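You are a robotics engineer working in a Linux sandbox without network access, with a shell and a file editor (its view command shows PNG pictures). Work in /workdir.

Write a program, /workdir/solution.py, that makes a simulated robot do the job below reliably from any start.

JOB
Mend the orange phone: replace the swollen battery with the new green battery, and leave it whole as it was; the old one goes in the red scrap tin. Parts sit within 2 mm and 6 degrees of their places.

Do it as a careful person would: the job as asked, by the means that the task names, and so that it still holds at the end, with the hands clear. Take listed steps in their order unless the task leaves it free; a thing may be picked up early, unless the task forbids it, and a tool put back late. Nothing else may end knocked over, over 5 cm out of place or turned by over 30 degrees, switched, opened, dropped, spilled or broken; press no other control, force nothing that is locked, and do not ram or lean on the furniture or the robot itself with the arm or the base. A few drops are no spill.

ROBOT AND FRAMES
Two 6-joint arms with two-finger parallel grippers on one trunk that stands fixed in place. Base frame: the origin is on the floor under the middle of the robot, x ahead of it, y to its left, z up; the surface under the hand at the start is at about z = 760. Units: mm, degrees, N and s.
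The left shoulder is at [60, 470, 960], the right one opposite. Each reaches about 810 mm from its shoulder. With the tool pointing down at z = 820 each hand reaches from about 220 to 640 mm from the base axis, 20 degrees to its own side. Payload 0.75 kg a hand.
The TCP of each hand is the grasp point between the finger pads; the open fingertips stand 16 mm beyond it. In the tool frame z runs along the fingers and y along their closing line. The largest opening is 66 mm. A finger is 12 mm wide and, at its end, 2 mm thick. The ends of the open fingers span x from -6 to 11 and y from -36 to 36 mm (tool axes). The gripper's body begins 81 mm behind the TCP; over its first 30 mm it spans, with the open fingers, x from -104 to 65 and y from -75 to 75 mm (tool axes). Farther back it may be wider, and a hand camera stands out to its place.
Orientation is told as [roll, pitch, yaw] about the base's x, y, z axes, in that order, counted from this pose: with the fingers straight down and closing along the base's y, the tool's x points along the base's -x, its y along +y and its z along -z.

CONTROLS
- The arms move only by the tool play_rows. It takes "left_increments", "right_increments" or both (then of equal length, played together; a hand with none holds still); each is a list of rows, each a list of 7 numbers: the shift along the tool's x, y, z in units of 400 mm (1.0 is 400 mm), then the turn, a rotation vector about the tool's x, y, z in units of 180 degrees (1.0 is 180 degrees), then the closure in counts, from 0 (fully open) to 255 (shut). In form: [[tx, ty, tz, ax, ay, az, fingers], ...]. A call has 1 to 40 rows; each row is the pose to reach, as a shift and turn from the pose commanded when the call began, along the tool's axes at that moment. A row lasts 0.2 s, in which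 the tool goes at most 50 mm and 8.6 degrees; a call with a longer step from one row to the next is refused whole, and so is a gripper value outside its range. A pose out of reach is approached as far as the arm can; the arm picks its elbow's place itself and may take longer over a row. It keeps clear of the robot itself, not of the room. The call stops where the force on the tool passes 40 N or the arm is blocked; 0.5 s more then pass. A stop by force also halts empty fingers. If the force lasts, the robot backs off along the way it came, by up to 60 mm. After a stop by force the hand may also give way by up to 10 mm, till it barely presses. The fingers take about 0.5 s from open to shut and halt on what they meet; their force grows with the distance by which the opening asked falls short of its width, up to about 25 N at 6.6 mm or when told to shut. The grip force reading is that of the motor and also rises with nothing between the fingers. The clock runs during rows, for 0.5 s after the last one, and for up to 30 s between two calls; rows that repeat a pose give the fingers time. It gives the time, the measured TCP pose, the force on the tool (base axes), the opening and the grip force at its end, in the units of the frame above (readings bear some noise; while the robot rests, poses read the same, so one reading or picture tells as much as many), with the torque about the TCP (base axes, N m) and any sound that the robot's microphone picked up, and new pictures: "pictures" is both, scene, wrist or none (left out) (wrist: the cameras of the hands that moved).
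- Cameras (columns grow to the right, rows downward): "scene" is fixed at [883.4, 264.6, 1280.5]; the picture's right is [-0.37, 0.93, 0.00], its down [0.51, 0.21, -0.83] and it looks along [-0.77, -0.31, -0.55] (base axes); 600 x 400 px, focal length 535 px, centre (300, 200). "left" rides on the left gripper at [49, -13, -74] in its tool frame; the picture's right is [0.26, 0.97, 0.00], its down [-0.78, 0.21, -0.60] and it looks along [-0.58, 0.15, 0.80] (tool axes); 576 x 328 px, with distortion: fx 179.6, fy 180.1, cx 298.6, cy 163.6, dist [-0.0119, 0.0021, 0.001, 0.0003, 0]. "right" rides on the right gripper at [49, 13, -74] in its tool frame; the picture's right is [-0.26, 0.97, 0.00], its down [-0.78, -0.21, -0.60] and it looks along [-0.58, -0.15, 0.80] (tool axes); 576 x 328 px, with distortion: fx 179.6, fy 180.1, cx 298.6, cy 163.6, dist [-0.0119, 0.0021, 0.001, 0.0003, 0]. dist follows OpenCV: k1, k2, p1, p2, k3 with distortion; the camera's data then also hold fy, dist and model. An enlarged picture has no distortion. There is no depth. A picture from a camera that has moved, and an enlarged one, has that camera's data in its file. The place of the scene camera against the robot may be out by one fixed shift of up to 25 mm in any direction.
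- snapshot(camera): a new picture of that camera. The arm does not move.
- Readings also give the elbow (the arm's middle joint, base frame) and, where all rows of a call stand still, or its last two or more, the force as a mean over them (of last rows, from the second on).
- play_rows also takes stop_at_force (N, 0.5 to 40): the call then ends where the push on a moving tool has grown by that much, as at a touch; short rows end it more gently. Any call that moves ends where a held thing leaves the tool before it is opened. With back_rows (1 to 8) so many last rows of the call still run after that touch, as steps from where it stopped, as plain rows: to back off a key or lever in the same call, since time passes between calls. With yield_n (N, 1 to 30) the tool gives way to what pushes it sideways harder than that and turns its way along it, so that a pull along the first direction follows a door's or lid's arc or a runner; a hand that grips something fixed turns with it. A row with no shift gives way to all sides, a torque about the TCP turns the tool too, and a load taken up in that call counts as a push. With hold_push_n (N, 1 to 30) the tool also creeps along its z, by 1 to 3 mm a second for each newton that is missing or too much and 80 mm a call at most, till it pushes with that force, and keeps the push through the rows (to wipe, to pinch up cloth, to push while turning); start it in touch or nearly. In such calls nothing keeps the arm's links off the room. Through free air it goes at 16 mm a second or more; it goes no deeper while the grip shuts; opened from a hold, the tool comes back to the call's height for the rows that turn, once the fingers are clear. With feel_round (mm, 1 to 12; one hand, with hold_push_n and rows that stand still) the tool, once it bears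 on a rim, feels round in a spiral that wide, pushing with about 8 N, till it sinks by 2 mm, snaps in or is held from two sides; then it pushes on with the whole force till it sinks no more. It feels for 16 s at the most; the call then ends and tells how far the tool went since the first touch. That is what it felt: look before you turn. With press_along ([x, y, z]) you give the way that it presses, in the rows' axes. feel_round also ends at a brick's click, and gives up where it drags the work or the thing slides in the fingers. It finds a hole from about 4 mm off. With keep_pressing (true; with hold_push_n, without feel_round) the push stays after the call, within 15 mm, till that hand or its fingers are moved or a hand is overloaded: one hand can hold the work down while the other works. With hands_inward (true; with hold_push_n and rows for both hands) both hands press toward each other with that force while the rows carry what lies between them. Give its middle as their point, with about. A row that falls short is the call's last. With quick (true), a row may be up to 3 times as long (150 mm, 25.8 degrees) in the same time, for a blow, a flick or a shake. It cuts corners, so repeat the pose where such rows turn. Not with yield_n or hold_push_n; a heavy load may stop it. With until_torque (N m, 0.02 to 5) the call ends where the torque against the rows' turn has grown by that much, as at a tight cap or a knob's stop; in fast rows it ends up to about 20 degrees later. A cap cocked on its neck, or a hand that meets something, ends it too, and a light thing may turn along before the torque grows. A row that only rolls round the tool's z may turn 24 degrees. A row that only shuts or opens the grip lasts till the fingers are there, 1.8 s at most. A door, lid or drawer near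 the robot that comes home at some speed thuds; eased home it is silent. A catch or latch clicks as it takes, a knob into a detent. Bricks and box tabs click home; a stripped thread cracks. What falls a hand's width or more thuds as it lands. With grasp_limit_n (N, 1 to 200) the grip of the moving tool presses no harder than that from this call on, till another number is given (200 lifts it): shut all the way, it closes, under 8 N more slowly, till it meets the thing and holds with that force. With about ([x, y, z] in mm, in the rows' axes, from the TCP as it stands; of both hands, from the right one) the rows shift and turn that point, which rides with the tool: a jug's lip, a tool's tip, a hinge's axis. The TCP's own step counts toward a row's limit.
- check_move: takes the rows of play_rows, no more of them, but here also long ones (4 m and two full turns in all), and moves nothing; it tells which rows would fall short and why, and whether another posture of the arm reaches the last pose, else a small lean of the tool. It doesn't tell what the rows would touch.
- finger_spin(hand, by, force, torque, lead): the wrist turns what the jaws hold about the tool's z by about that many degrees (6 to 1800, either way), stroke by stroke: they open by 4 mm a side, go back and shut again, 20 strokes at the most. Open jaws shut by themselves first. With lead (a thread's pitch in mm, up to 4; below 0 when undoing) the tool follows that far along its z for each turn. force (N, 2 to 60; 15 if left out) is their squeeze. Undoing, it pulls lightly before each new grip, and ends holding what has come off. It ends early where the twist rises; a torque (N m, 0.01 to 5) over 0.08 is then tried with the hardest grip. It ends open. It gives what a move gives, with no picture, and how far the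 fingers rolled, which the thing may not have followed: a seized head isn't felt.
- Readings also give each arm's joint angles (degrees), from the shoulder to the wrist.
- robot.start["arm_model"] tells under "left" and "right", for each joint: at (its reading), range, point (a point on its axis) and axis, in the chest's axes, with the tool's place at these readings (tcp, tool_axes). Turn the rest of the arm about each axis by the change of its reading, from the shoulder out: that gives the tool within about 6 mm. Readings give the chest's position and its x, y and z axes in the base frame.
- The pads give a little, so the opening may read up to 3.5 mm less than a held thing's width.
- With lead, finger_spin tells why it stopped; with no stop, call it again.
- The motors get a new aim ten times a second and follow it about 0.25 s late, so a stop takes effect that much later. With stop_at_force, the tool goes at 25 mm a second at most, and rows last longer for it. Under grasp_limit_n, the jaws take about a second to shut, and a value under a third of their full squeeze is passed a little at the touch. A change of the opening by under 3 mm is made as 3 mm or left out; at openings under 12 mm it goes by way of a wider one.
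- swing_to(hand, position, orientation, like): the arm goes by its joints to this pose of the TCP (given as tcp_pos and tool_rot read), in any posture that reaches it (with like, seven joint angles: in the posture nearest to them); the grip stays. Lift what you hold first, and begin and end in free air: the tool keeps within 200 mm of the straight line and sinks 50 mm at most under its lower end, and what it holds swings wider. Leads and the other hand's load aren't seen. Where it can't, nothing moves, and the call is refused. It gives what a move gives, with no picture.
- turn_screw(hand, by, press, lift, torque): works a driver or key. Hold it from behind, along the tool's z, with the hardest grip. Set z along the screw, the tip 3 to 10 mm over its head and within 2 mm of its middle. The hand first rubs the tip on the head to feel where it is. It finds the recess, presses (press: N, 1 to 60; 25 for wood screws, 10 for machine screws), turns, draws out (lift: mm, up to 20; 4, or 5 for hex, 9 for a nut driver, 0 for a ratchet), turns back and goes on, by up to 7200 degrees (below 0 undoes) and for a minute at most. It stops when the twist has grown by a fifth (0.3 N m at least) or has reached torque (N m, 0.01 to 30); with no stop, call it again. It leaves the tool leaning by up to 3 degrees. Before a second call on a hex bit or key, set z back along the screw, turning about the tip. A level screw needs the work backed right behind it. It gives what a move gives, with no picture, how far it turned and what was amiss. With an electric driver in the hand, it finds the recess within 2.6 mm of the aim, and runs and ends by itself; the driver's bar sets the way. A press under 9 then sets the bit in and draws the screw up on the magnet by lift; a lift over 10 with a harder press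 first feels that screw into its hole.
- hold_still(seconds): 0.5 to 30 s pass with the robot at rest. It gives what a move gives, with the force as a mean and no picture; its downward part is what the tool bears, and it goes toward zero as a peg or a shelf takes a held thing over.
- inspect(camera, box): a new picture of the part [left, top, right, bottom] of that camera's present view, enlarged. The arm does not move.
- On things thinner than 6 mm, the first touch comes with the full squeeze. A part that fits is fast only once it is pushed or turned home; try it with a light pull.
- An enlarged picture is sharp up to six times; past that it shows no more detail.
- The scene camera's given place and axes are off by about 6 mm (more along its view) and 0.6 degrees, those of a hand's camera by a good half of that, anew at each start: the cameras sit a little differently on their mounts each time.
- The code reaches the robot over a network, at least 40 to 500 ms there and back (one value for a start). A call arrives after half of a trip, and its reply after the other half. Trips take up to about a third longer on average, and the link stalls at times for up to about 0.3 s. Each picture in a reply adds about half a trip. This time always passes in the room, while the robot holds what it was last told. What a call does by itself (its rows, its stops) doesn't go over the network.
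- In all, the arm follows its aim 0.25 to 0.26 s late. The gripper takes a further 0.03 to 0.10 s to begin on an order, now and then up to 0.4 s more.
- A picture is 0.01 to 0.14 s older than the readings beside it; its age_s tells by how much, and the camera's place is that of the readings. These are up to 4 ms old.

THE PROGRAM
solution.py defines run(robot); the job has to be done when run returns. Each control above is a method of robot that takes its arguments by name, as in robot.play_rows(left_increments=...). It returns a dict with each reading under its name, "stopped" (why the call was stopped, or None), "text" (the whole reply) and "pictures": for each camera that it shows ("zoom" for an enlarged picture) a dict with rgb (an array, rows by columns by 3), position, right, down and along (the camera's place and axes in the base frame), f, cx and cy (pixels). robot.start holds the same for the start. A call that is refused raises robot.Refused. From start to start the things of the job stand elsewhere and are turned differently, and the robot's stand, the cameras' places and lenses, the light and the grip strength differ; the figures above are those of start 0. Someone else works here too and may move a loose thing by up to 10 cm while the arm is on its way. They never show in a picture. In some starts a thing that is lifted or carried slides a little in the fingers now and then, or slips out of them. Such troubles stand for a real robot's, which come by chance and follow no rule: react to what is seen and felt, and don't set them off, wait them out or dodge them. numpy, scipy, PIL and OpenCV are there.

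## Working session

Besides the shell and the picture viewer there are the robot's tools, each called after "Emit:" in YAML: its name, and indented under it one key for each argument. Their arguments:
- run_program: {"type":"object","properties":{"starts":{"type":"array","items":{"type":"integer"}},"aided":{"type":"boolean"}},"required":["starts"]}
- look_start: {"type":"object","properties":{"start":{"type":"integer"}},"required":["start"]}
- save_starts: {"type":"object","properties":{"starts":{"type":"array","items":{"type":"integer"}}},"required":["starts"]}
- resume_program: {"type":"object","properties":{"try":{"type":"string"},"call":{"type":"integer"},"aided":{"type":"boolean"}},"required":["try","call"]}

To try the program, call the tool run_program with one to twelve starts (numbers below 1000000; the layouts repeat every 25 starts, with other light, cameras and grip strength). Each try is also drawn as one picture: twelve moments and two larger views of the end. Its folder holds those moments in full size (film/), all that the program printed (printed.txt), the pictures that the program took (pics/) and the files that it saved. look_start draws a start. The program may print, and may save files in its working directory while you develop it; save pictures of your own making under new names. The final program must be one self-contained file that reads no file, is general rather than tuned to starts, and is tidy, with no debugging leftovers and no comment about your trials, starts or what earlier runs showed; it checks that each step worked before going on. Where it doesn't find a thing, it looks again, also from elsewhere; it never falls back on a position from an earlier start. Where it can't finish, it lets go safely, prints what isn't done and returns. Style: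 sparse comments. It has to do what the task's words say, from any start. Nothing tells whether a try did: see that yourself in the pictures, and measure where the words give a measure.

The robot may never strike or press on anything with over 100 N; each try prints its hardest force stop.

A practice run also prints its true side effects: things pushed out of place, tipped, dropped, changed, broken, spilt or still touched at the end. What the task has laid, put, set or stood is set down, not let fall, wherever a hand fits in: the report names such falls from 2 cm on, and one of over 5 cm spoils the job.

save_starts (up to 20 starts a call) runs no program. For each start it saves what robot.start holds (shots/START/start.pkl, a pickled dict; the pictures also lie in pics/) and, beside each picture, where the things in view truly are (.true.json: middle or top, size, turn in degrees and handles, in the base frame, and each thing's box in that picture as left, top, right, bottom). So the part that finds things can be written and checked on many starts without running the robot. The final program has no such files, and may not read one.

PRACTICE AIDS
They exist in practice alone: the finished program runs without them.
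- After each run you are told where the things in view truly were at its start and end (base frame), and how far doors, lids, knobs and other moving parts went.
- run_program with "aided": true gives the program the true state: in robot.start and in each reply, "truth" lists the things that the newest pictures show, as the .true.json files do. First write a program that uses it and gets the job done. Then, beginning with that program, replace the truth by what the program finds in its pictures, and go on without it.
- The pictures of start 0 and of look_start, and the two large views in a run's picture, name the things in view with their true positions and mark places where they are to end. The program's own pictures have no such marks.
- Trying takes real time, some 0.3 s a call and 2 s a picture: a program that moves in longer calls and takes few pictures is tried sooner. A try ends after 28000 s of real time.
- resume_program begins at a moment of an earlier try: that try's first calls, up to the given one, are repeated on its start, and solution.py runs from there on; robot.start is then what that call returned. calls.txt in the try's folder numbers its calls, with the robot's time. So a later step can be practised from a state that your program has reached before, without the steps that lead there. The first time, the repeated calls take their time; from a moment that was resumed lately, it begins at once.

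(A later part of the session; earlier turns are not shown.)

View /workdir/runs/079_start220/film.png

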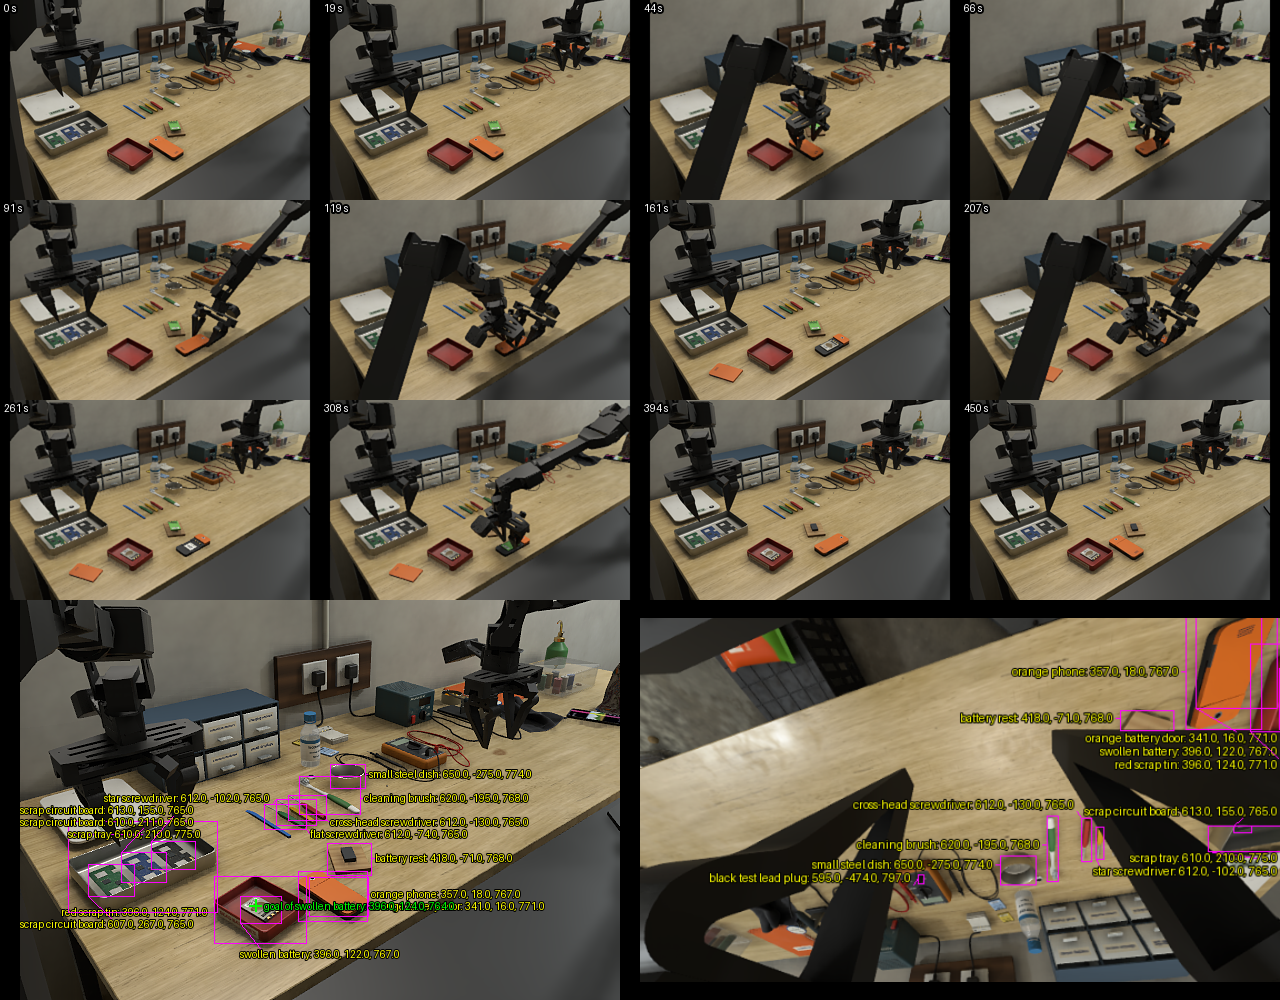

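Emit:
run_program:
  starts: [180,181,182,183,184,186,187,188,189,190,191,192]

```text
start 180: the program ran to its end; ended at 342 s after 291 calls; force stops 0; side effects: none; picture: runs/080_start180/film.png
truly, at the start (base frame, mm): orange phone middle [435.0, 28.0, 767.0], turned -78.0 degrees; new green battery middle [402.0, -73.0, 779.0], turned -110.0 degrees; orange battery door middle [420.0, 25.0, 772.0], turned -78.0 degrees; red scrap tin top [409.0, 131.0, 764.0], turned 7.0 degrees; red scrap tin middle [409.0, 131.0, 771.0], turned 7.0 degrees; battery rest middle [402.0, -73.0, 768.0], turned -110.0 degrees; cross-head screwdriver middle [612.0, -130.0, 765.0], turned -2.0 degrees; star screwdriver middle [612.0, -102.0, 765.0], turned 1.0 degrees; flat screwdriver middle [612.0, -74.0, 765.0], turned 4.0 degrees; scrap circuit board middle [613.0, 155.0, 765.0], turned -87.0 degrees; scrap tray middle [610.0, 210.0, 775.0], turned -87.0 degrees; scrap circuit board middle [610.0, 211.0, 765.0], turned -87.0 degrees; cleaning brush middle [620.0, -195.0, 768.0], turned 0.0 degrees; plastic pry tool middle [610.0, -35.0, 762.0], turned 2.0 degrees; scrap circuit board middle [607.0, 267.0, 765.0], turned -87.0 degrees; small steel dish middle [650.0, -275.0, 774.0], turned -90.0 degrees
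truly, at the end (base frame, mm): orange phone middle [437.0, 27.0, 767.0], turned -78.0 degrees; orange battery door middle [422.0, 24.0, 772.0], turned -78.0 degrees; swollen battery middle [411.0, 132.0, 767.0], turned 97.0 degrees; red scrap tin top [409.0, 131.0, 764.0], turned 7.0 degrees; red scrap tin middle [409.0, 131.0, 771.0], turned 7.0 degrees; battery rest middle [402.0, -73.0, 768.0], turned -110.0 degrees; cleaning brush middle [620.0, -195.0, 768.0], turned 0.0 degrees; cross-head screwdriver middle [612.0, -130.0, 765.0], turned -2.0 degrees; black test lead plug middle [595.0, -474.0, 797.0], turned -90.0 degrees; star screwdriver middle [612.0, -102.0, 765.0], turned 1.0 degrees; small steel dish middle [650.0, -275.0, 774.0], turned -90.0 degrees; flat screwdriver middle [612.0, -74.0, 765.0], turned 4.0 degrees; red test lead plug middle [595.0, -506.0, 797.0], turned -90.0 degrees; scrap tray middle [610.0, 210.0, 775.0], turned -87.0 degrees; scrap circuit board middle [610.0, 211.0, 765.0], turned -87.0 degrees; black test lead middle [660.0, -382.0, 765.0]
truly, parts that move: kitchen scale tare button slides from 0 (shut) to 2 (open) mm: -0 at the start, -0 to -0 on the way, -0 at the end
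Done.

start 181: the program ran to its end; ended at 375 s after 286 calls; force stops 0; side effects: none; picture: runs/080_start181/film.png
truly, at the start (base frame, mm): orange phone middle [345.0, 34.0, 767.0], turned -99.0 degrees; new green battery middle [451.0, -84.0, 779.0], turned -80.0 degrees; orange battery door middle [330.0, 36.0, 772.0], turned -99.0 degrees; red scrap tin top [417.0, 211.0, 764.0], turned 151.0 degrees; battery rest middle [451.0, -84.0, 768.0], turned -80.0 degrees; cross-head screwdriver middle [612.0, -130.0, 765.0], turned -2.0 degrees; star screwdriver middle [612.0, -102.0, 765.0], turned 1.0 degrees; flat screwdriver middle [612.0, -74.0, 765.0], turned 4.0 degrees; cleaning brush middle [620.0, -195.0, 768.0], turned 0.0 degrees; plastic pry tool middle [610.0, -35.0, 762.0], turned 2.0 degrees; red scrap tin middle [417.0, 211.0, 771.0], turned 151.0 degrees; small steel dish middle [650.0, -275.0, 774.0], turned -90.0 degrees; loudspeaker middle [720.0, -230.0, 762.0], turned -90.0 degrees; scrap circuit board middle [613.0, 155.0, 765.0], turned -87.0 degrees; lid middle [780.0, -275.0, 878.0], turned -90.0 degrees; black test lead middle [660.0, -382.0, 765.0]
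truly, at the end (base frame, mm): orange phone middle [345.0, 31.0, 767.0], turned -99.0 degrees; orange battery door middle [330.0, 34.0, 771.0], turned -100.0 degrees; swollen battery middle [420.0, 211.0, 767.0], turned 92.0 degrees; red scrap tin top [417.0, 211.0, 764.0], turned 151.0 degrees; battery rest middle [451.0, -84.0, 768.0], turned -80.0 degrees; red scrap tin middle [417.0, 211.0, 771.0], turned 151.0 degrees; cleaning brush middle [620.0, -195.0, 768.0], turned 0.0 degrees; cross-head screwdriver middle [612.0, -130.0, 765.0], turned -2.0 degrees; black test lead plug middle [595.0, -474.0, 797.0], turned -90.0 degrees; star screwdriver middle [612.0, -102.0, 765.0], turned 1.0 degrees; small steel dish middle [650.0, -275.0, 774.0], turned -90.0 degrees; flat screwdriver middle [612.0, -74.0, 765.0], turned 4.0 degrees; black test lead middle [660.0, -382.0, 765.0]; multimeter dial middle [648.0, -490.0, 794.0], turned to 0.0 degrees (shut 0.0, open 100.0)
truly, parts that move: multimeter dial turns from 0 (shut) to 100 (open) degrees: 0 at the start, 0 to 0 on the way, 0 at the end
Done.

start 182: the program ran to its end; ended at 345 s after 205 calls; force stops 0; side effects: none; picture: runs/080_start182/film.png
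truly, at the start (base frame, mm): orange phone middle [330.0, 47.0, 767.0], turned -75.0 degrees; new green battery middle [466.0, -98.0, 779.0], turned -114.0 degrees; orange battery door middle [315.0, 43.0, 772.0], turned -75.0 degrees; red scrap tin top [469.0, 219.0, 764.0], turned -84.0 degrees; battery rest middle [466.0, -98.0, 768.0], turned -114.0 degrees; red scrap tin middle [469.0, 219.0, 771.0], turned -84.0 degrees; flat screwdriver middle [612.0, -74.0, 765.0], turned 4.0 degrees; star screwdriver middle [612.0, -102.0, 765.0], turned 1.0 degrees; cross-head screwdriver middle [612.0, -130.0, 765.0], turned -2.0 degrees; plastic pry tool middle [610.0, -35.0, 762.0], turned 2.0 degrees; cleaning brush middle [620.0, -195.0, 768.0], turned 0.0 degrees; scrap circuit board middle [613.0, 155.0, 765.0], turned -87.0 degrees; scrap tray middle [610.0, 210.0, 775.0], turned -87.0 degrees; scrap circuit board middle [610.0, 211.0, 765.0], turned -87.0 degrees; scrap circuit board middle [607.0, 267.0, 765.0], turned -87.0 degrees
truly, at the end (base frame, mm): orange phone middle [357.0, 26.0, 767.0], turned -178.0 degrees; new green battery middle [466.0, -98.0, 779.0], turned -114.0 degrees; orange battery door middle [353.0, 46.0, 771.0], turned -177.0 degrees; red scrap tin top [469.0, 219.0, 764.0], turned -84.0 degrees; red scrap tin middle [469.0, 219.0, 771.0], turned -84.0 degrees; battery rest middle [466.0, -98.0, 768.0], turned -114.0 degrees; scrap circuit board middle [607.0, 267.0, 765.0], turned -87.0 degrees; scrap tray middle [610.0, 210.0, 775.0], turned -87.0 degrees; scrap circuit board middle [610.0, 211.0, 765.0], turned -87.0 degrees; cleaning brush middle [620.0, -195.0, 768.0], turned 0.0 degrees; cross-head screwdriver middle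 [612.0, -130.0, 765.0], turned -2.0 degrees; black test lead plug middle [595.0, -474.0, 797.0], turned -90.0 degrees; scrap circuit board middle [613.0, 155.0, 765.0], turned -87.0 degrees; star screwdriver middle [612.0, -102.0, 765.0], turned 1.0 degrees; small steel dish middle [650.0, -275.0, 774.0], turned -90.0 degrees; red test lead plug middle [595.0, -506.0, 797.0], turned -90.0 degrees
Trouble: the phone is not where it was
Trouble: the phone is not where it was
Trouble: the left hand cannot reach there
Trouble: the phone is not where it was
Trouble: the phone is not where it was
Trouble: the phone is not where it was
Trouble: the phone is not where it was
Trouble: the phone is not where it was
Trouble: the phone is not where it was
Trouble: the phone is not where it was
Trouble: the phone is not where it was
Trouble: the phone is not where it was
Not done: take off the door, put the swollen battery in the tin, fit the new battery, refit the door, put the phone back

start 183: the program ran to its end; ended at 366 s after 272 calls; force stops 0; side effects: none; picture: runs/080_start183/film.png
truly, at the start (base frame, mm): orange phone middle [361.0, 53.0, 767.0], turned -81.0 degrees; new green battery middle [440.0, -49.0, 779.0], turned -65.0 degrees; orange battery door middle [346.0, 50.0, 772.0], turned -81.0 degrees; red scrap tin top [385.0, 193.0, 764.0], turned -94.0 degrees; battery rest middle [440.0, -49.0, 768.0], turned -65.0 degrees; red scrap tin middle [385.0, 193.0, 771.0], turned -94.0 degrees; flat screwdriver middle [612.0, -74.0, 765.0], turned 4.0 degrees; star screwdriver middle [612.0, -102.0, 765.0], turned 1.0 degrees; cross-head screwdriver middle [612.0, -130.0, 765.0], turned -2.0 degrees; plastic pry tool middle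 [610.0, -35.0, 762.0], turned 2.0 degrees; cleaning brush middle [620.0, -195.0, 768.0], turned 0.0 degrees; scrap circuit board middle [613.0, 155.0, 765.0], turned -87.0 degrees; small steel dish middle [650.0, -275.0, 774.0], turned -90.0 degrees; scrap tray middle [610.0, 210.0, 775.0], turned -87.0 degrees; scrap circuit board middle [610.0, 211.0, 765.0], turned -87.0 degrees; scrap circuit board middle [607.0, 267.0, 765.0], turned -87.0 degrees
truly, at the end (base frame, mm): orange phone middle [360.0, 51.0, 767.0], turned -81.0 degrees; orange battery door middle [345.0, 49.0, 772.0], turned -81.0 degrees; swollen battery middle [389.0, 195.0, 767.0], turned 88.0 degrees; red scrap tin top [385.0, 193.0, 764.0], turned -94.0 degrees; red scrap tin middle [385.0, 193.0, 771.0], turned -94.0 degrees; battery rest middle [440.0, -49.0, 768.0], turned -65.0 degrees; cleaning brush middle [620.0, -195.0, 768.0], turned 0.0 degrees; cross-head screwdriver middle [612.0, -130.0, 765.0], turned -2.0 degrees; black test lead plug middle [595.0, -474.0, 797.0], turned -90.0 degrees; star screwdriver middle [612.0, -102.0, 765.0], turned 1.0 degrees; small steel dish middle [650.0, -275.0, 774.0], turned -90.0 degrees; flat screwdriver middle [612.0, -74.0, 765.0], turned 4.0 degrees; red test lead plug middle [595.0, -506.0, 797.0], turned -90.0 degrees; scrap circuit board middle [607.0, 267.0, 765.0], turned -87.0 degrees; scrap tray middle [610.0, 210.0, 775.0], turned -87.0 degrees; scrap circuit board middle [610.0, 211.0, 765.0], turned -87.0 degrees
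truly, parts that move: kitchen scale tare button slides from 0 (shut) to 2 (open) mm: -0 at the start, -0 to -0 on the way, -0 at the end
Done.

start 184: the program ran to its end; ended at 407 s after 306 calls; force stops 0; side effects: none; picture: runs/080_start184/film.png
truly, at the start (base frame, mm): orange phone middle [381.0, 163.0, 767.0], turned -66.0 degrees; new green battery middle [343.0, 48.0, 779.0], turned -62.0 degrees; orange battery door middle [367.0, 157.0, 772.0], turned -66.0 degrees; red scrap tin top [400.0, 299.0, 764.0], turned -75.0 degrees; battery rest middle [343.0, 48.0, 768.0], turned -62.0 degrees; flat screwdriver middle [562.0, -24.0, 765.0], turned 4.0 degrees; star screwdriver middle [562.0, -52.0, 765.0], turned 1.0 degrees; cross-head screwdriver middle [562.0, -80.0, 765.0], turned -2.0 degrees; plastic pry tool middle [560.0, 15.0, 762.0], turned 2.0 degrees; red scrap tin middle [400.0, 299.0, 771.0], turned -75.0 degrees; cleaning brush middle [570.0, -145.0, 768.0], turned 0.0 degrees; scrap circuit board middle [557.0, 317.0, 765.0], turned -87.0 degrees; scrap circuit board middle [563.0, 205.0, 765.0], turned -87.0 degrees; small steel dish middle [600.0, -225.0, 774.0], turned -90.0 degrees; scrap tray middle [560.0, 260.0, 775.0], turned -87.0 degrees; scrap circuit board middle [560.0, 261.0, 765.0], turned -87.0 degrees
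truly, at the end (base frame, mm): orange phone middle [381.0, 165.0, 767.0], turned -66.0 degrees; orange battery door middle [367.0, 159.0, 772.0], turned -66.0 degrees; swollen battery middle [405.0, 302.0, 767.0], turned -15.0 degrees; red scrap tin top [400.0, 299.0, 764.0], turned -75.0 degrees; red scrap tin middle [400.0, 299.0, 771.0], turned -75.0 degrees; battery rest middle [343.0, 48.0, 768.0], turned -62.0 degrees; scrap circuit board middle [557.0, 317.0, 765.0], turned -87.0 degrees; scrap tray middle [560.0, 260.0, 775.0], turned -87.0 degrees; scrap circuit board middle [560.0, 261.0, 765.0], turned -87.0 degrees; black test lead plug middle [545.0, -424.0, 797.0], turned -90.0 degrees; scrap circuit board middle [563.0, 205.0, 765.0], turned -87.0 degrees; red test lead plug middle [545.0, -456.0, 797.0], turned -90.0 degrees; cleaning brush middle [570.0, -145.0, 768.0], turned 0.0 degrees; small steel dish middle [600.0, -225.0, 774.0], turned -90.0 degrees; black test lead middle [610.0, -332.0, 765.0]; cross-head screwdriver middle [562.0, -80.0, 765.0], turned -2.0 degrees
truly, parts that move: kitchen scale tare button slides from 0 (shut) to 2 (open) mm: -0 at the start, -0 to -0 on the way, -0 at the end; multimeter dial turns from 0 (shut) to 100 (open) degrees: 0 at the start, 0 to 0 on the way, 0 at the end
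Done.

start 186: the program ran to its end; ended at 607 s after 383 calls; force stops 0; side effects: none; picture: runs/080_start186/film.png
truly, at the start (base frame, mm): orange phone middle [343.0, 28.0, 767.0], turned -81.0 degrees; new green battery middle [438.0, -91.0, 779.0], turned -102.0 degrees; orange battery door middle [328.0, 25.0, 772.0], turned -81.0 degrees; red scrap tin top [387.0, 179.0, 764.0], turned -176.0 degrees; red scrap tin middle [387.0, 179.0, 771.0], turned -176.0 degrees; battery rest middle [438.0, -91.0, 768.0], turned -102.0 degrees
truly, at the end (base frame, mm): orange phone middle [343.0, 27.0, 767.0], turned -82.0 degrees; orange battery door middle [328.0, 25.0, 772.0], turned -81.0 degrees; swollen battery middle [386.0, 177.0, 767.0], turned 93.0 degrees; red scrap tin top [387.0, 179.0, 764.0], turned -176.0 degrees; red scrap tin middle [387.0, 179.0, 771.0], turned -176.0 degrees; battery rest middle [438.0, -91.0, 768.0], turned -102.0 degrees; scrap tray middle [610.0, 210.0, 775.0], turned -87.0 degrees; scrap circuit board middle [610.0, 211.0, 765.0], turned -87.0 degrees; scrap circuit board middle [607.0, 267.0, 765.0], turned -87.0 degrees; cleaning brush middle [620.0, -195.0, 768.0], turned 0.0 degrees; scrap circuit board middle [613.0, 155.0, 765.0], turned -87.0 degrees; cross-head screwdriver middle [612.0, -130.0, 765.0], turned -2.0 degrees; star screwdriver middle [612.0, -102.0, 765.0], turned 1.0 degrees; black test lead plug middle [595.0, -474.0, 797.0], turned -90.0 degrees; small steel dish middle [650.0, -275.0, 774.0], turned -90.0 degrees; flat screwdriver middle [612.0, -74.0, 765.0], turned 4.0 degrees
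truly, parts that move: kitchen scale tare button slides from 0 (shut) to 2 (open) mm: -0 at the start, -0 to -0 on the way, -0 at the end
Trouble: stopped in row 5 (right hand): the held thing left the tool; the commanded pose is now the measured one
Trouble: the new battery is not where it was
Trouble: the right hand cannot reach there
Trouble: the new battery is not where it was
Trouble: the right hand cannot reach there
Trouble: the new battery is not where it was
Trouble: the right hand cannot reach there
Trouble: the new battery is not where it was
Trouble: the new battery is not where it was
Trouble: the right hand cannot reach there
Done.

start 187: the program ran to its end; ended at 481 s after 363 calls; force stops 0; side effects: none; picture: runs/080_start187/film.png
truly, at the start (base frame, mm): orange phone middle [419.0, 59.0, 767.0], turned -68.0 degrees; new green battery middle [393.0, -43.0, 779.0], turned -67.0 degrees; orange battery door middle [405.0, 54.0, 772.0], turned -68.0 degrees; red scrap tin top [411.0, 189.0, 764.0], turned 164.0 degrees; battery rest middle [393.0, -43.0, 768.0], turned -67.0 degrees; red scrap tin middle [411.0, 189.0, 771.0], turned 164.0 degrees; scrap circuit board middle [607.0, 267.0, 765.0], turned -87.0 degrees; scrap tray middle [610.0, 210.0, 775.0], turned -87.0 degrees; scrap circuit board middle [610.0, 211.0, 765.0], turned -87.0 degrees; star screwdriver middle [612.0, -102.0, 765.0], turned 1.0 degrees; flat screwdriver middle [612.0, -74.0, 765.0], turned 4.0 degrees; cross-head screwdriver middle [612.0, -130.0, 765.0], turned -2.0 degrees; scrap circuit board middle [613.0, 155.0, 765.0], turned -87.0 degrees
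truly, at the end (base frame, mm): orange phone middle [419.0, 58.0, 767.0], turned -69.0 degrees; orange battery door middle [405.0, 53.0, 772.0], turned -69.0 degrees; swollen battery middle [412.0, 188.0, 767.0], turned 105.0 degrees; red scrap tin top [410.0, 190.0, 764.0], turned 164.0 degrees; battery rest middle [393.0, -43.0, 768.0], turned -67.0 degrees; red scrap tin middle [410.0, 190.0, 771.0], turned 164.0 degrees; cleaning brush middle [620.0, -195.0, 768.0], turned 0.0 degrees; cross-head screwdriver middle [612.0, -130.0, 765.0], turned -2.0 degrees; black test lead plug middle [595.0, -474.0, 797.0], turned -90.0 degrees; star screwdriver middle [612.0, -102.0, 765.0], turned 1.0 degrees; small steel dish middle [650.0, -275.0, 774.0], turned -90.0 degrees; flat screwdriver middle [612.0, -74.0, 765.0], turned 4.0 degrees; black test lead middle [660.0, -382.0, 765.0]; multimeter dial middle [648.0, -490.0, 794.0], turned to 0.0 degrees (shut 0.0, open 100.0)
truly, parts that move: multimeter dial turns from 0 (shut) to 100 (open) degrees: 0 at the start, 0 to 0 on the way, 0 at the end; kitchen scale tare button slides from 0 (shut) to 2 (open) mm: -0 at the start, -0 to -0 on the way, -0 at the end
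Trouble: the new battery is not where it was
Trouble: the new battery is not where it was
Trouble: the door lies elsewhere
Trouble: stopped in row 4 (left hand): the held thing left the tool; the commanded pose is now the measured one
Done.

start 188: the program ran to its end; ended at 427 s after 352 calls; force stops 0; side effects: none; picture: runs/080_start188/film.png
truly, at the start (base frame, mm): orange phone middle [416.0, 51.0, 767.0], turned -75.0 degrees; new green battery middle [458.0, -59.0, 779.0], turned -68.0 degrees; orange battery door middle [401.0, 47.0, 772.0], turned -75.0 degrees; red scrap tin top [452.0, 196.0, 764.0], turned 21.0 degrees; red scrap tin middle [452.0, 196.0, 771.0], turned 21.0 degrees; battery rest middle [458.0, -59.0, 768.0], turned -68.0 degrees; scrap circuit board middle [607.0, 267.0, 765.0], turned -87.0 degrees; scrap tray middle [610.0, 210.0, 775.0], turned -87.0 degrees; scrap circuit board middle [610.0, 211.0, 765.0], turned -87.0 degrees; scrap circuit board middle [613.0, 155.0, 765.0], turned -87.0 degrees; flat screwdriver middle [612.0, -74.0, 765.0], turned 4.0 degrees; star screwdriver middle [612.0, -102.0, 765.0], turned 1.0 degrees; cross-head screwdriver middle [612.0, -130.0, 765.0], turned -2.0 degrees; plastic pry tool middle [610.0, -35.0, 762.0], turned 2.0 degrees; cleaning brush middle [620.0, -195.0, 768.0], turned 0.0 degrees
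truly, at the end (base frame, mm): orange phone middle [417.0, 49.0, 767.0], turned -75.0 degrees; orange battery door middle [402.0, 45.0, 772.0], turned -76.0 degrees; swollen battery middle [456.0, 195.0, 767.0], turned 111.0 degrees; red scrap tin top [452.0, 196.0, 764.0], turned 21.0 degrees; red scrap tin middle [452.0, 196.0, 771.0], turned 21.0 degrees; battery rest middle [458.0, -59.0, 768.0], turned -68.0 degrees; scrap circuit board middle [607.0, 267.0, 765.0], turned -87.0 degrees; scrap tray middle [610.0, 210.0, 775.0], turned -87.0 degrees; scrap circuit board middle [610.0, 211.0, 765.0], turned -87.0 degrees; cleaning brush middle [620.0, -195.0, 768.0], turned 0.0 degrees; cross-head screwdriver middle [612.0, -130.0, 765.0], turned -2.0 degrees; scrap circuit board middle [613.0, 155.0, 765.0], turned -87.0 degrees; black test lead plug middle [595.0, -474.0, 797.0], turned -90.0 degrees; star screwdriver middle [612.0, -102.0, 765.0], turned 1.0 degrees; small steel dish middle [650.0, -275.0, 774.0], turned -90.0 degrees; flat screwdriver middle [612.0, -74.0, 765.0], turned 4.0 degrees
truly, parts that move: kitchen scale tare button slides from 0 (shut) to 2 (open) mm: -0 at the start, -0 to -0 on the way, -0 at the end
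Trouble: the new battery was not heard to snap in
Done.

start 189: the program ran to its end; ended at 353 s after 269 calls; force stops 0; side effects: none; picture: runs/080_start189/film.png
truly, at the start (base frame, mm): orange phone middle [395.0, 55.0, 767.0], turned -80.0 degrees; new green battery middle [382.0, -97.0, 779.0], turned -101.0 degrees; orange battery door middle [380.0, 52.0, 772.0], turned -80.0 degrees; red scrap tin top [461.0, 210.0, 764.0], turned -101.0 degrees; battery rest middle [382.0, -97.0, 768.0], turned -101.0 degrees; red scrap tin middle [461.0, 210.0, 771.0], turned -101.0 degrees; star screwdriver middle [612.0, -102.0, 765.0], turned 1.0 degrees; cross-head screwdriver middle [612.0, -130.0, 765.0], turned -2.0 degrees; flat screwdriver middle [612.0, -74.0, 765.0], turned 4.0 degrees; scrap tray middle [610.0, 210.0, 775.0], turned -87.0 degrees; scrap circuit board middle [610.0, 211.0, 765.0], turned -87.0 degrees; scrap circuit board middle [607.0, 267.0, 765.0], turned -87.0 degrees; plastic pry tool middle [610.0, -35.0, 762.0], turned 2.0 degrees; cleaning brush middle [620.0, -195.0, 768.0], turned 0.0 degrees; scrap circuit board middle [613.0, 155.0, 765.0], turned -87.0 degrees; small steel dish middle [650.0, -275.0, 774.0], turned -90.0 degrees
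truly, at the end (base frame, mm): orange phone middle [398.0, 53.0, 767.0], turned -82.0 degrees; orange battery door middle [383.0, 51.0, 772.0], turned -81.0 degrees; swollen battery middle [460.0, 208.0, 767.0], turned 109.0 degrees; red scrap tin top [461.0, 210.0, 764.0], turned -101.0 degrees; red scrap tin middle [461.0, 210.0, 771.0], turned -101.0 degrees; scrap tray middle [610.0, 210.0, 775.0], turned -87.0 degrees; scrap circuit board middle [610.0, 211.0, 765.0], turned -87.0 degrees; scrap circuit board middle [607.0, 267.0, 765.0], turned -87.0 degrees; scrap circuit board middle [613.0, 155.0, 765.0], turned -87.0 degrees; battery rest middle [382.0, -97.0, 768.0], turned -101.0 degrees; plastic pry tool middle [610.0, -35.0, 762.0], turned 2.0 degrees; kitchen scale tare button middle [764.0, 145.0, 779.0], slid to -0.0 (shut 0.0, open 2.0); cleaning brush middle [620.0, -195.0, 768.0], turned 0.0 degrees; cross-head screwdriver middle [612.0, -130.0, 765.0], turned -2.0 degrees; flat screwdriver middle [612.0, -74.0, 765.0], turned 4.0 degrees; star screwdriver middle [612.0, -102.0, 765.0], turned 1.0 degrees
truly, parts that move: kitchen scale tare button slides from 0 (shut) to 2 (open) mm: -0 at the start, -0 to -0 on the way, -0 at the end
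Done.

start 190: the program ran to its end; ended at 431 s after 267 calls; force stops 0; side effects: none; picture: runs/080_start190/film.png
truly, at the start (base frame, mm): orange phone middle [348.0, 165.0, 767.0], turned -75.0 degrees; new green battery middle [305.0, 15.0, 779.0], turned -112.0 degrees; orange battery door middle [334.0, 161.0, 772.0], turned -75.0 degrees; red scrap tin top [388.0, 311.0, 764.0], turned -89.0 degrees; battery rest middle [305.0, 15.0, 768.0], turned -112.0 degrees; flat screwdriver middle [562.0, -24.0, 765.0], turned 4.0 degrees; red scrap tin middle [388.0, 311.0, 771.0], turned -89.0 degrees; star screwdriver middle [562.0, -52.0, 765.0], turned 1.0 degrees; plastic pry tool middle [560.0, 15.0, 762.0], turned 2.0 degrees; cross-head screwdriver middle [562.0, -80.0, 765.0], turned -2.0 degrees; scrap circuit board middle [563.0, 205.0, 765.0], turned -87.0 degrees; cleaning brush middle [570.0, -145.0, 768.0], turned 0.0 degrees; scrap tray middle [560.0, 260.0, 775.0], turned -87.0 degrees; scrap circuit board middle [560.0, 261.0, 765.0], turned -87.0 degrees; scrap circuit board middle [557.0, 317.0, 765.0], turned -87.0 degrees
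truly, at the end (base frame, mm): orange phone middle [350.0, 166.0, 767.0], turned -75.0 degrees; orange battery door middle [336.0, 162.0, 772.0], turned -75.0 degrees; swollen battery middle [392.0, 312.0, 767.0], turned 92.0 degrees; red scrap tin top [388.0, 311.0, 764.0], turned -89.0 degrees; red scrap tin middle [388.0, 311.0, 771.0], turned -89.0 degrees; black test lead plug middle [545.0, -424.0, 797.0], turned -90.0 degrees; red test lead plug middle [545.0, -456.0, 797.0], turned -90.0 degrees; cleaning brush middle [570.0, -145.0, 768.0], turned 0.0 degrees; scrap circuit board middle [557.0, 317.0, 765.0], turned -87.0 degrees; small steel dish middle [600.0, -225.0, 774.0], turned -90.0 degrees; battery rest middle [305.0, 15.0, 768.0], turned -112.0 degrees; scrap tray middle [560.0, 260.0, 775.0], turned -87.0 degrees; scrap circuit board middle [560.0, 261.0, 765.0], turned -87.0 degrees; black test lead middle [610.0, -332.0, 765.0]; cross-head screwdriver middle [562.0, -80.0, 765.0], turned -2.0 degrees; multimeter dial middle [598.0, -440.0, 794.0], turned to 0.0 degrees (shut 0.0, open 100.0)
truly, parts that move: kitchen scale tare button slides from 0 (shut) to 2 (open) mm: -0 at the start, -0 to -0 on the way, -0 at the end; multimeter dial turns from 0 (shut) to 100 (open) degrees: 0 at the start, 0 to 0 on the way, 0 at the end
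Done.

start 191: the program ran to its end; ended at 347 s after 303 calls; force stops 0; side effects: none; picture: runs/080_start191/film.png
truly, at the start (base frame, mm): orange phone middle [467.0, 67.0, 767.0], turned -94.0 degrees; new green battery middle [444.0, -80.0, 779.0], turned -80.0 degrees; orange battery door middle [452.0, 68.0, 772.0], turned -94.0 degrees; red scrap tin top [519.0, 204.0, 764.0], turned 116.0 degrees; battery rest middle [444.0, -80.0, 768.0], turned -80.0 degrees; red scrap tin middle [519.0, 204.0, 771.0], turned 116.0 degrees
truly, at the end (base frame, mm): orange phone middle [470.0, 62.0, 767.0], turned -93.0 degrees; orange battery door middle [455.0, 63.0, 772.0], turned -93.0 degrees; swollen battery middle [522.0, 204.0, 767.0], turned 176.0 degrees; red scrap tin top [520.0, 204.0, 764.0], turned 116.0 degrees; red scrap tin middle [520.0, 204.0, 771.0], turned 116.0 degrees; battery rest middle [444.0, -80.0, 768.0], turned -80.0 degrees
truly, parts that move: kitchen scale tare button slides from 0 (shut) to 2 (open) mm: -0 at the start, -0 to -0 on the way, -0 at the end
Done.

start 192: the program ran to its end; ended at 398 s after 279 calls; force stops 0; side effects: none; picture: runs/080_start192/film.png
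truly, at the start (base frame, mm): orange phone middle [372.0, 79.0, 767.0], turned -100.0 degrees; new green battery middle [433.0, -54.0, 779.0], turned -62.0 degrees; orange battery door middle [357.0, 82.0, 772.0], turned -100.0 degrees; red scrap tin top [379.0, 195.0, 764.0], turned -78.0 degrees; red scrap tin middle [379.0, 195.0, 771.0], turned -78.0 degrees; battery rest middle [433.0, -54.0, 768.0], turned -62.0 degrees; scrap tray middle [610.0, 210.0, 775.0], turned -87.0 degrees; scrap circuit board middle [610.0, 211.0, 765.0], turned -87.0 degrees; scrap circuit board middle [607.0, 267.0, 765.0], turned -87.0 degrees; scrap circuit board middle [613.0, 155.0, 765.0], turned -87.0 degrees; flat screwdriver middle [612.0, -74.0, 765.0], turned 4.0 degrees; star screwdriver middle [612.0, -102.0, 765.0], turned 1.0 degrees; plastic pry tool middle [610.0, -35.0, 762.0], turned 2.0 degrees; cross-head screwdriver middle [612.0, -130.0, 765.0], turned -2.0 degrees
truly, at the end (base frame, mm): orange phone middle [372.0, 81.0, 767.0], turned -100.0 degrees; orange battery door middle [357.0, 83.0, 772.0], turned -100.0 degrees; swollen battery middle [379.0, 195.0, 767.0], turned 102.0 degrees; red scrap tin top [379.0, 195.0, 764.0], turned -78.0 degrees; red scrap tin middle [379.0, 195.0, 771.0], turned -78.0 degrees; scrap circuit board middle [607.0, 267.0, 765.0], turned -87.0 degrees; scrap tray middle [610.0, 210.0, 775.0], turned -87.0 degrees; scrap circuit board middle [610.0, 211.0, 765.0], turned -87.0 degrees; scrap circuit board middle [613.0, 155.0, 765.0], turned -87.0 degrees; battery rest middle [433.0, -54.0, 768.0], turned -62.0 degrees; cleaning brush middle [620.0, -195.0, 768.0], turned 0.0 degrees; cross-head screwdriver middle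 [612.0, -130.0, 765.0], turned -2.0 degrees; black test lead plug middle [595.0, -474.0, 797.0], turned -90.0 degrees; kitchen scale tare button middle [764.0, 145.0, 779.0], slid to -0.0 (shut 0.0, open 2.0); star screwdriver middle [612.0, -102.0, 765.0], turned 1.0 degrees; small steel dish middle [650.0, -275.0, 774.0], turned -90.0 degrees
truly, parts that move: kitchen scale tare button slides from 0 (shut) to 2 (open) mm: -0 at the start, -0 to -0 on the way, -0 at the end
Done.
```

```bash
cd /workdir && grep -v '^   .*settled' runs/080_start182/log.txt | cut -c1-210 | head -64
```

```text
== find the things  (call 0, t 0.0)
CHECKPOINT stepfindthings 0
   left calibration [-3.4 3.9 5. -0.1 0.1 -0.3] 1.0
   right calibration [ 0.9 -1.9 -7.3 0.4 0.1 0. ] 1.0
   #11 left wide phone at [329.3 49.2 760.6 0.4 -0. 13.4] tip [ 0.4 11.1 60.8 -0.3 -0.2 1. ] [[0.93, 0.99]]
   #12 left zoom phone at [329.2 49.3 760.3 0.5 -0.1 13.3] tip [ 0.5 11.1 61.1 -0.4 -0.2 1.1] 1.0
   left skew [-0.5 -0.1 -0. ] lift -0.44
   shift [ 3.2 -11.3 0. ]
== take off the door  (call 15, t 27.2)
CHECKPOINT steptakedoor 15
   phone to [360. 30. 760. 0. 0. -90.]
   fetch phone left [0. 0. 2.5 0. 0. 0. ] 0.15
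   #18 left wide phone at [329.6 48.5 760.7 -0.1 -0. 13.4] tip [-1.4 0.2 47.3 0.1 -0.1 0.7] [[0.95, 0.9]]
   #19 left zoom phone at [329.6 48.6 760.4 0.1 0. 13.3] tip [-1.4 0.4 47.6 -0.1 -0.2 0.8] 0.93
   left skew [-0.6 -0.1 0. ] lift -0.89
   #22 left zoom phone at [329.6 48.6 759.9 0. 0. 13.3] tip [ 1.1 -0.4 19.6 0.1 -0. 0.1] 0.93
   #29 left zoom phone at [329.6 48.4 759.5 -0. 0.1 13.4] tip [-0.3 -0.6 3.1 -0.1 -0.1 -0.3] 0.92
#30 t49.6 left at [329.6  48.1 762.7] lag [ -0.4   2.7 -10.7] F [ 2.8 -4.5 -0.3] q [57.1 43.3 78.6 -0.4 58.5 70.2] aim [-0.  -1.4  0.5  0.4 -0.3  0. ] open 47.2 ['heard: pop']
   #31 left zoom phone at [329.8 48.3 759.8 -0.1 0.2 13.2] tip [-0.2 -0.2 2.9 -0. -0.4 -0.2] 0.91
   #34 left held phone at [360.5 29.4 794.8 -0.1 0.2 -89.9] tip [-0.2 -0.2 2.9 0. -0.3 -0.2] 0.9
   left lowered 4 [ 1.3 -1.3 11.8 -0.3 -0.2 0. ] F [-1.4 1.6 6.2]
   #44 left wide phone at [357.9 33.5 763.6 0.5 -1.2 -87.5] tip [ 5.7 4.5 51.5 -0.3 0.8 -2.7] [[0.9, 0.8]]
   #45 left zoom phone at [357.7 33.4 762. 1.4 -3.2 -87.3] tip [ 7.6 5.5 52.8 -1.4 2.9 -3. ] 0.81
   left skew [ 2.6 1.4 -0. ] lift -3.34
   #48 right wide phone at [355.6 29.6 762.9 1.3 1.3 -81.7] tip [21.2 -0.8 47.9 -1.4 31. -6.3] [[0.92, 0.69]]
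   #49 right zoom phone at [356.3 29.5 762.9 4.4 1.9 -81.9] tip [20.5 1.2 48.2 -4.8 30. -7.8] 0.73
   right skew [-2.5 4.1 -0. ] lift -2.11
   #52 right zoom phone at [352.3 27.8 755.1 0. 0. -83. ] tip [29.8 0.8 26. -0.1 31.8 0.9] 0.64
   #56 right zoom phone at [352.8 28.5 755.7 0.1 -0.2 -82.9] tip [29.6 -0.3 6.9 -0.1 32.8 -0.2] 0.64
   narrowed 55.1
   #63 right zoom phone at [352.9 28.4 755.7 0.1 -0.4 -83. ] tip [29.2 0.2 6.4 -0.4 32.6 -0.6] 0.62
   narrowed 50.0
   #70 right zoom phone at [352.2 28.6 756.5 0.3 -0.5 -83.3] tip [29.5 1.2 5.7 -0.6 32.3 -0.6] 0.66
   narrowed 50.0
   #77 right zoom phone at [352. 28.6 756.3 0.4 -0.7 -83.6] tip [29.8 1.3 5.9 -0.4 32.3 -0.4] 0.64
   narrowed 50.0
   #81 right zoom phone at [351.7 28.9 756.6 0.5 -1. -83.8] tip [30. 1.4 5.4 -0.8 32.5 -0.4] 0.71
   #86 left wide phone at [353.5 32.4 756.9 -0.1 -0.3 -88.3] tip [ -4.5 -4.7 54. -0.6 21.4 -175.9] [[0.9, 0.7]]
   #87 left zoom phone at [354.7 30.7 760. 4.4 -1.2 -88.2] tip [ -5.3 -1.8 51.4 4.2 20.1 -174.3] 0.68
   left skew [3.7 5.9 0. ] lift -2.88
   #90 left zoom phone at [352.6 29.7 758.5 -0.2 0.3 -88.3] tip [ -11.1 -1.7 22. 0. 21.1 -179.8] 0.69
   #99 left zoom phone at [353.9 28.4 758.7 -0.3 0.5 -88.3] tip [ -9.9 -1.1 10.4 -0.1 20.9 -179.7] 0.66
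   #101 left zoom phone NOT FOUND 0.52
Trouble: the phone is not where it was
   at call 101 [('left', array([352. ,  38.1, 769.2]), 47.2, array([ 1.2, -1.2, -0.2])), ('right', array([356.1,  -1.4, 762.1]), 47.5, array([ 1.8,  1.8, 20.8]))]
   #113 right wide phone at [350.3 26.7 759.9 -0.3 0. -82. ] tip [25.5 0.9 49.8 0.3 32.1 -5.2] [[0.93, 0.68]]
   #114 right zoom phone NOT FOUND 0.62
Trouble: the phone is not where it was
   at call 114 [('left', array([300.5, 280.8, 964.6]), 65.9, array([ 2.7, -1.6, -0.6])), ('right', array([355. ,   1.6, 809.7]), 59.0, array([0.8, 1. , 1. ]))]
   hunt phone 280.0 70.0 [[0.66, 0.56]]
   #121 left wide phone at [346.9 29.6 756.1 -0.2 -0.3 -88.5] tip [-38. -6.4 44.6 1. 30.4 179.3] [[0.86, 0.74]]
   #122 left zoom phone at [346.1 29.5 756. -4.5 -0. -88.7] tip [-38.3 -9.1 43.9 -3.9 30.5 177. ] 0.73
   left skew [3.8 1.4 0. ] lift 0.56
Trouble: the left hand cannot reach there
   at call 122 [('left', array([339.6,  67.7, 803.9]), 59.0, array([0.1, 0.9, 1.4])), ('right', array([ 299.2, -282.9,  968.6]), 65.9, array([2.3, 2. , 0.6]))]
   #127 right wide phone at [349.1 26.9 758.8 0.6 1.4 -83.8] tip [24.9 -3.1 50.5 -0.6 31. -5.2] [[0.9, 0.64]]
   #128 right zoom phone at [349.6 26.9 756.4 1.7 5.8 -83.2] tip [20.5 -2.8 54.7 -1.3 26.4 -6. ] 0.64
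   right skew [-8.5 5. -0.4] lift 3.94
   #131 right zoom phone NOT FOUND 0.49
Trouble: the phone is not where it was
   at call 131 [('left', array([299.9, 279.6, 962.8]), 65.9, array([-1.1,  0.4, -2.7])), ('right', array([352.8,  -9.3, 778.7]), 59.0, array([0.3, 0.1, 1.1]))]
   #136 right wide phone at [348.3 21. 758.7 -0.5 -0.6 -84. ] tip [20.5 3.7 51.5 0.5 33. -2.4] [[0.9, 0.74]]
   #137 right zoom phone at [348.2 21.1 759. -1.2 -1.3 -83.8] tip [21.2 3. 50.9 1.3 33.6 -2.2] 0.64
   right skew [-7.1 4. -0.3] lift 4.54
```

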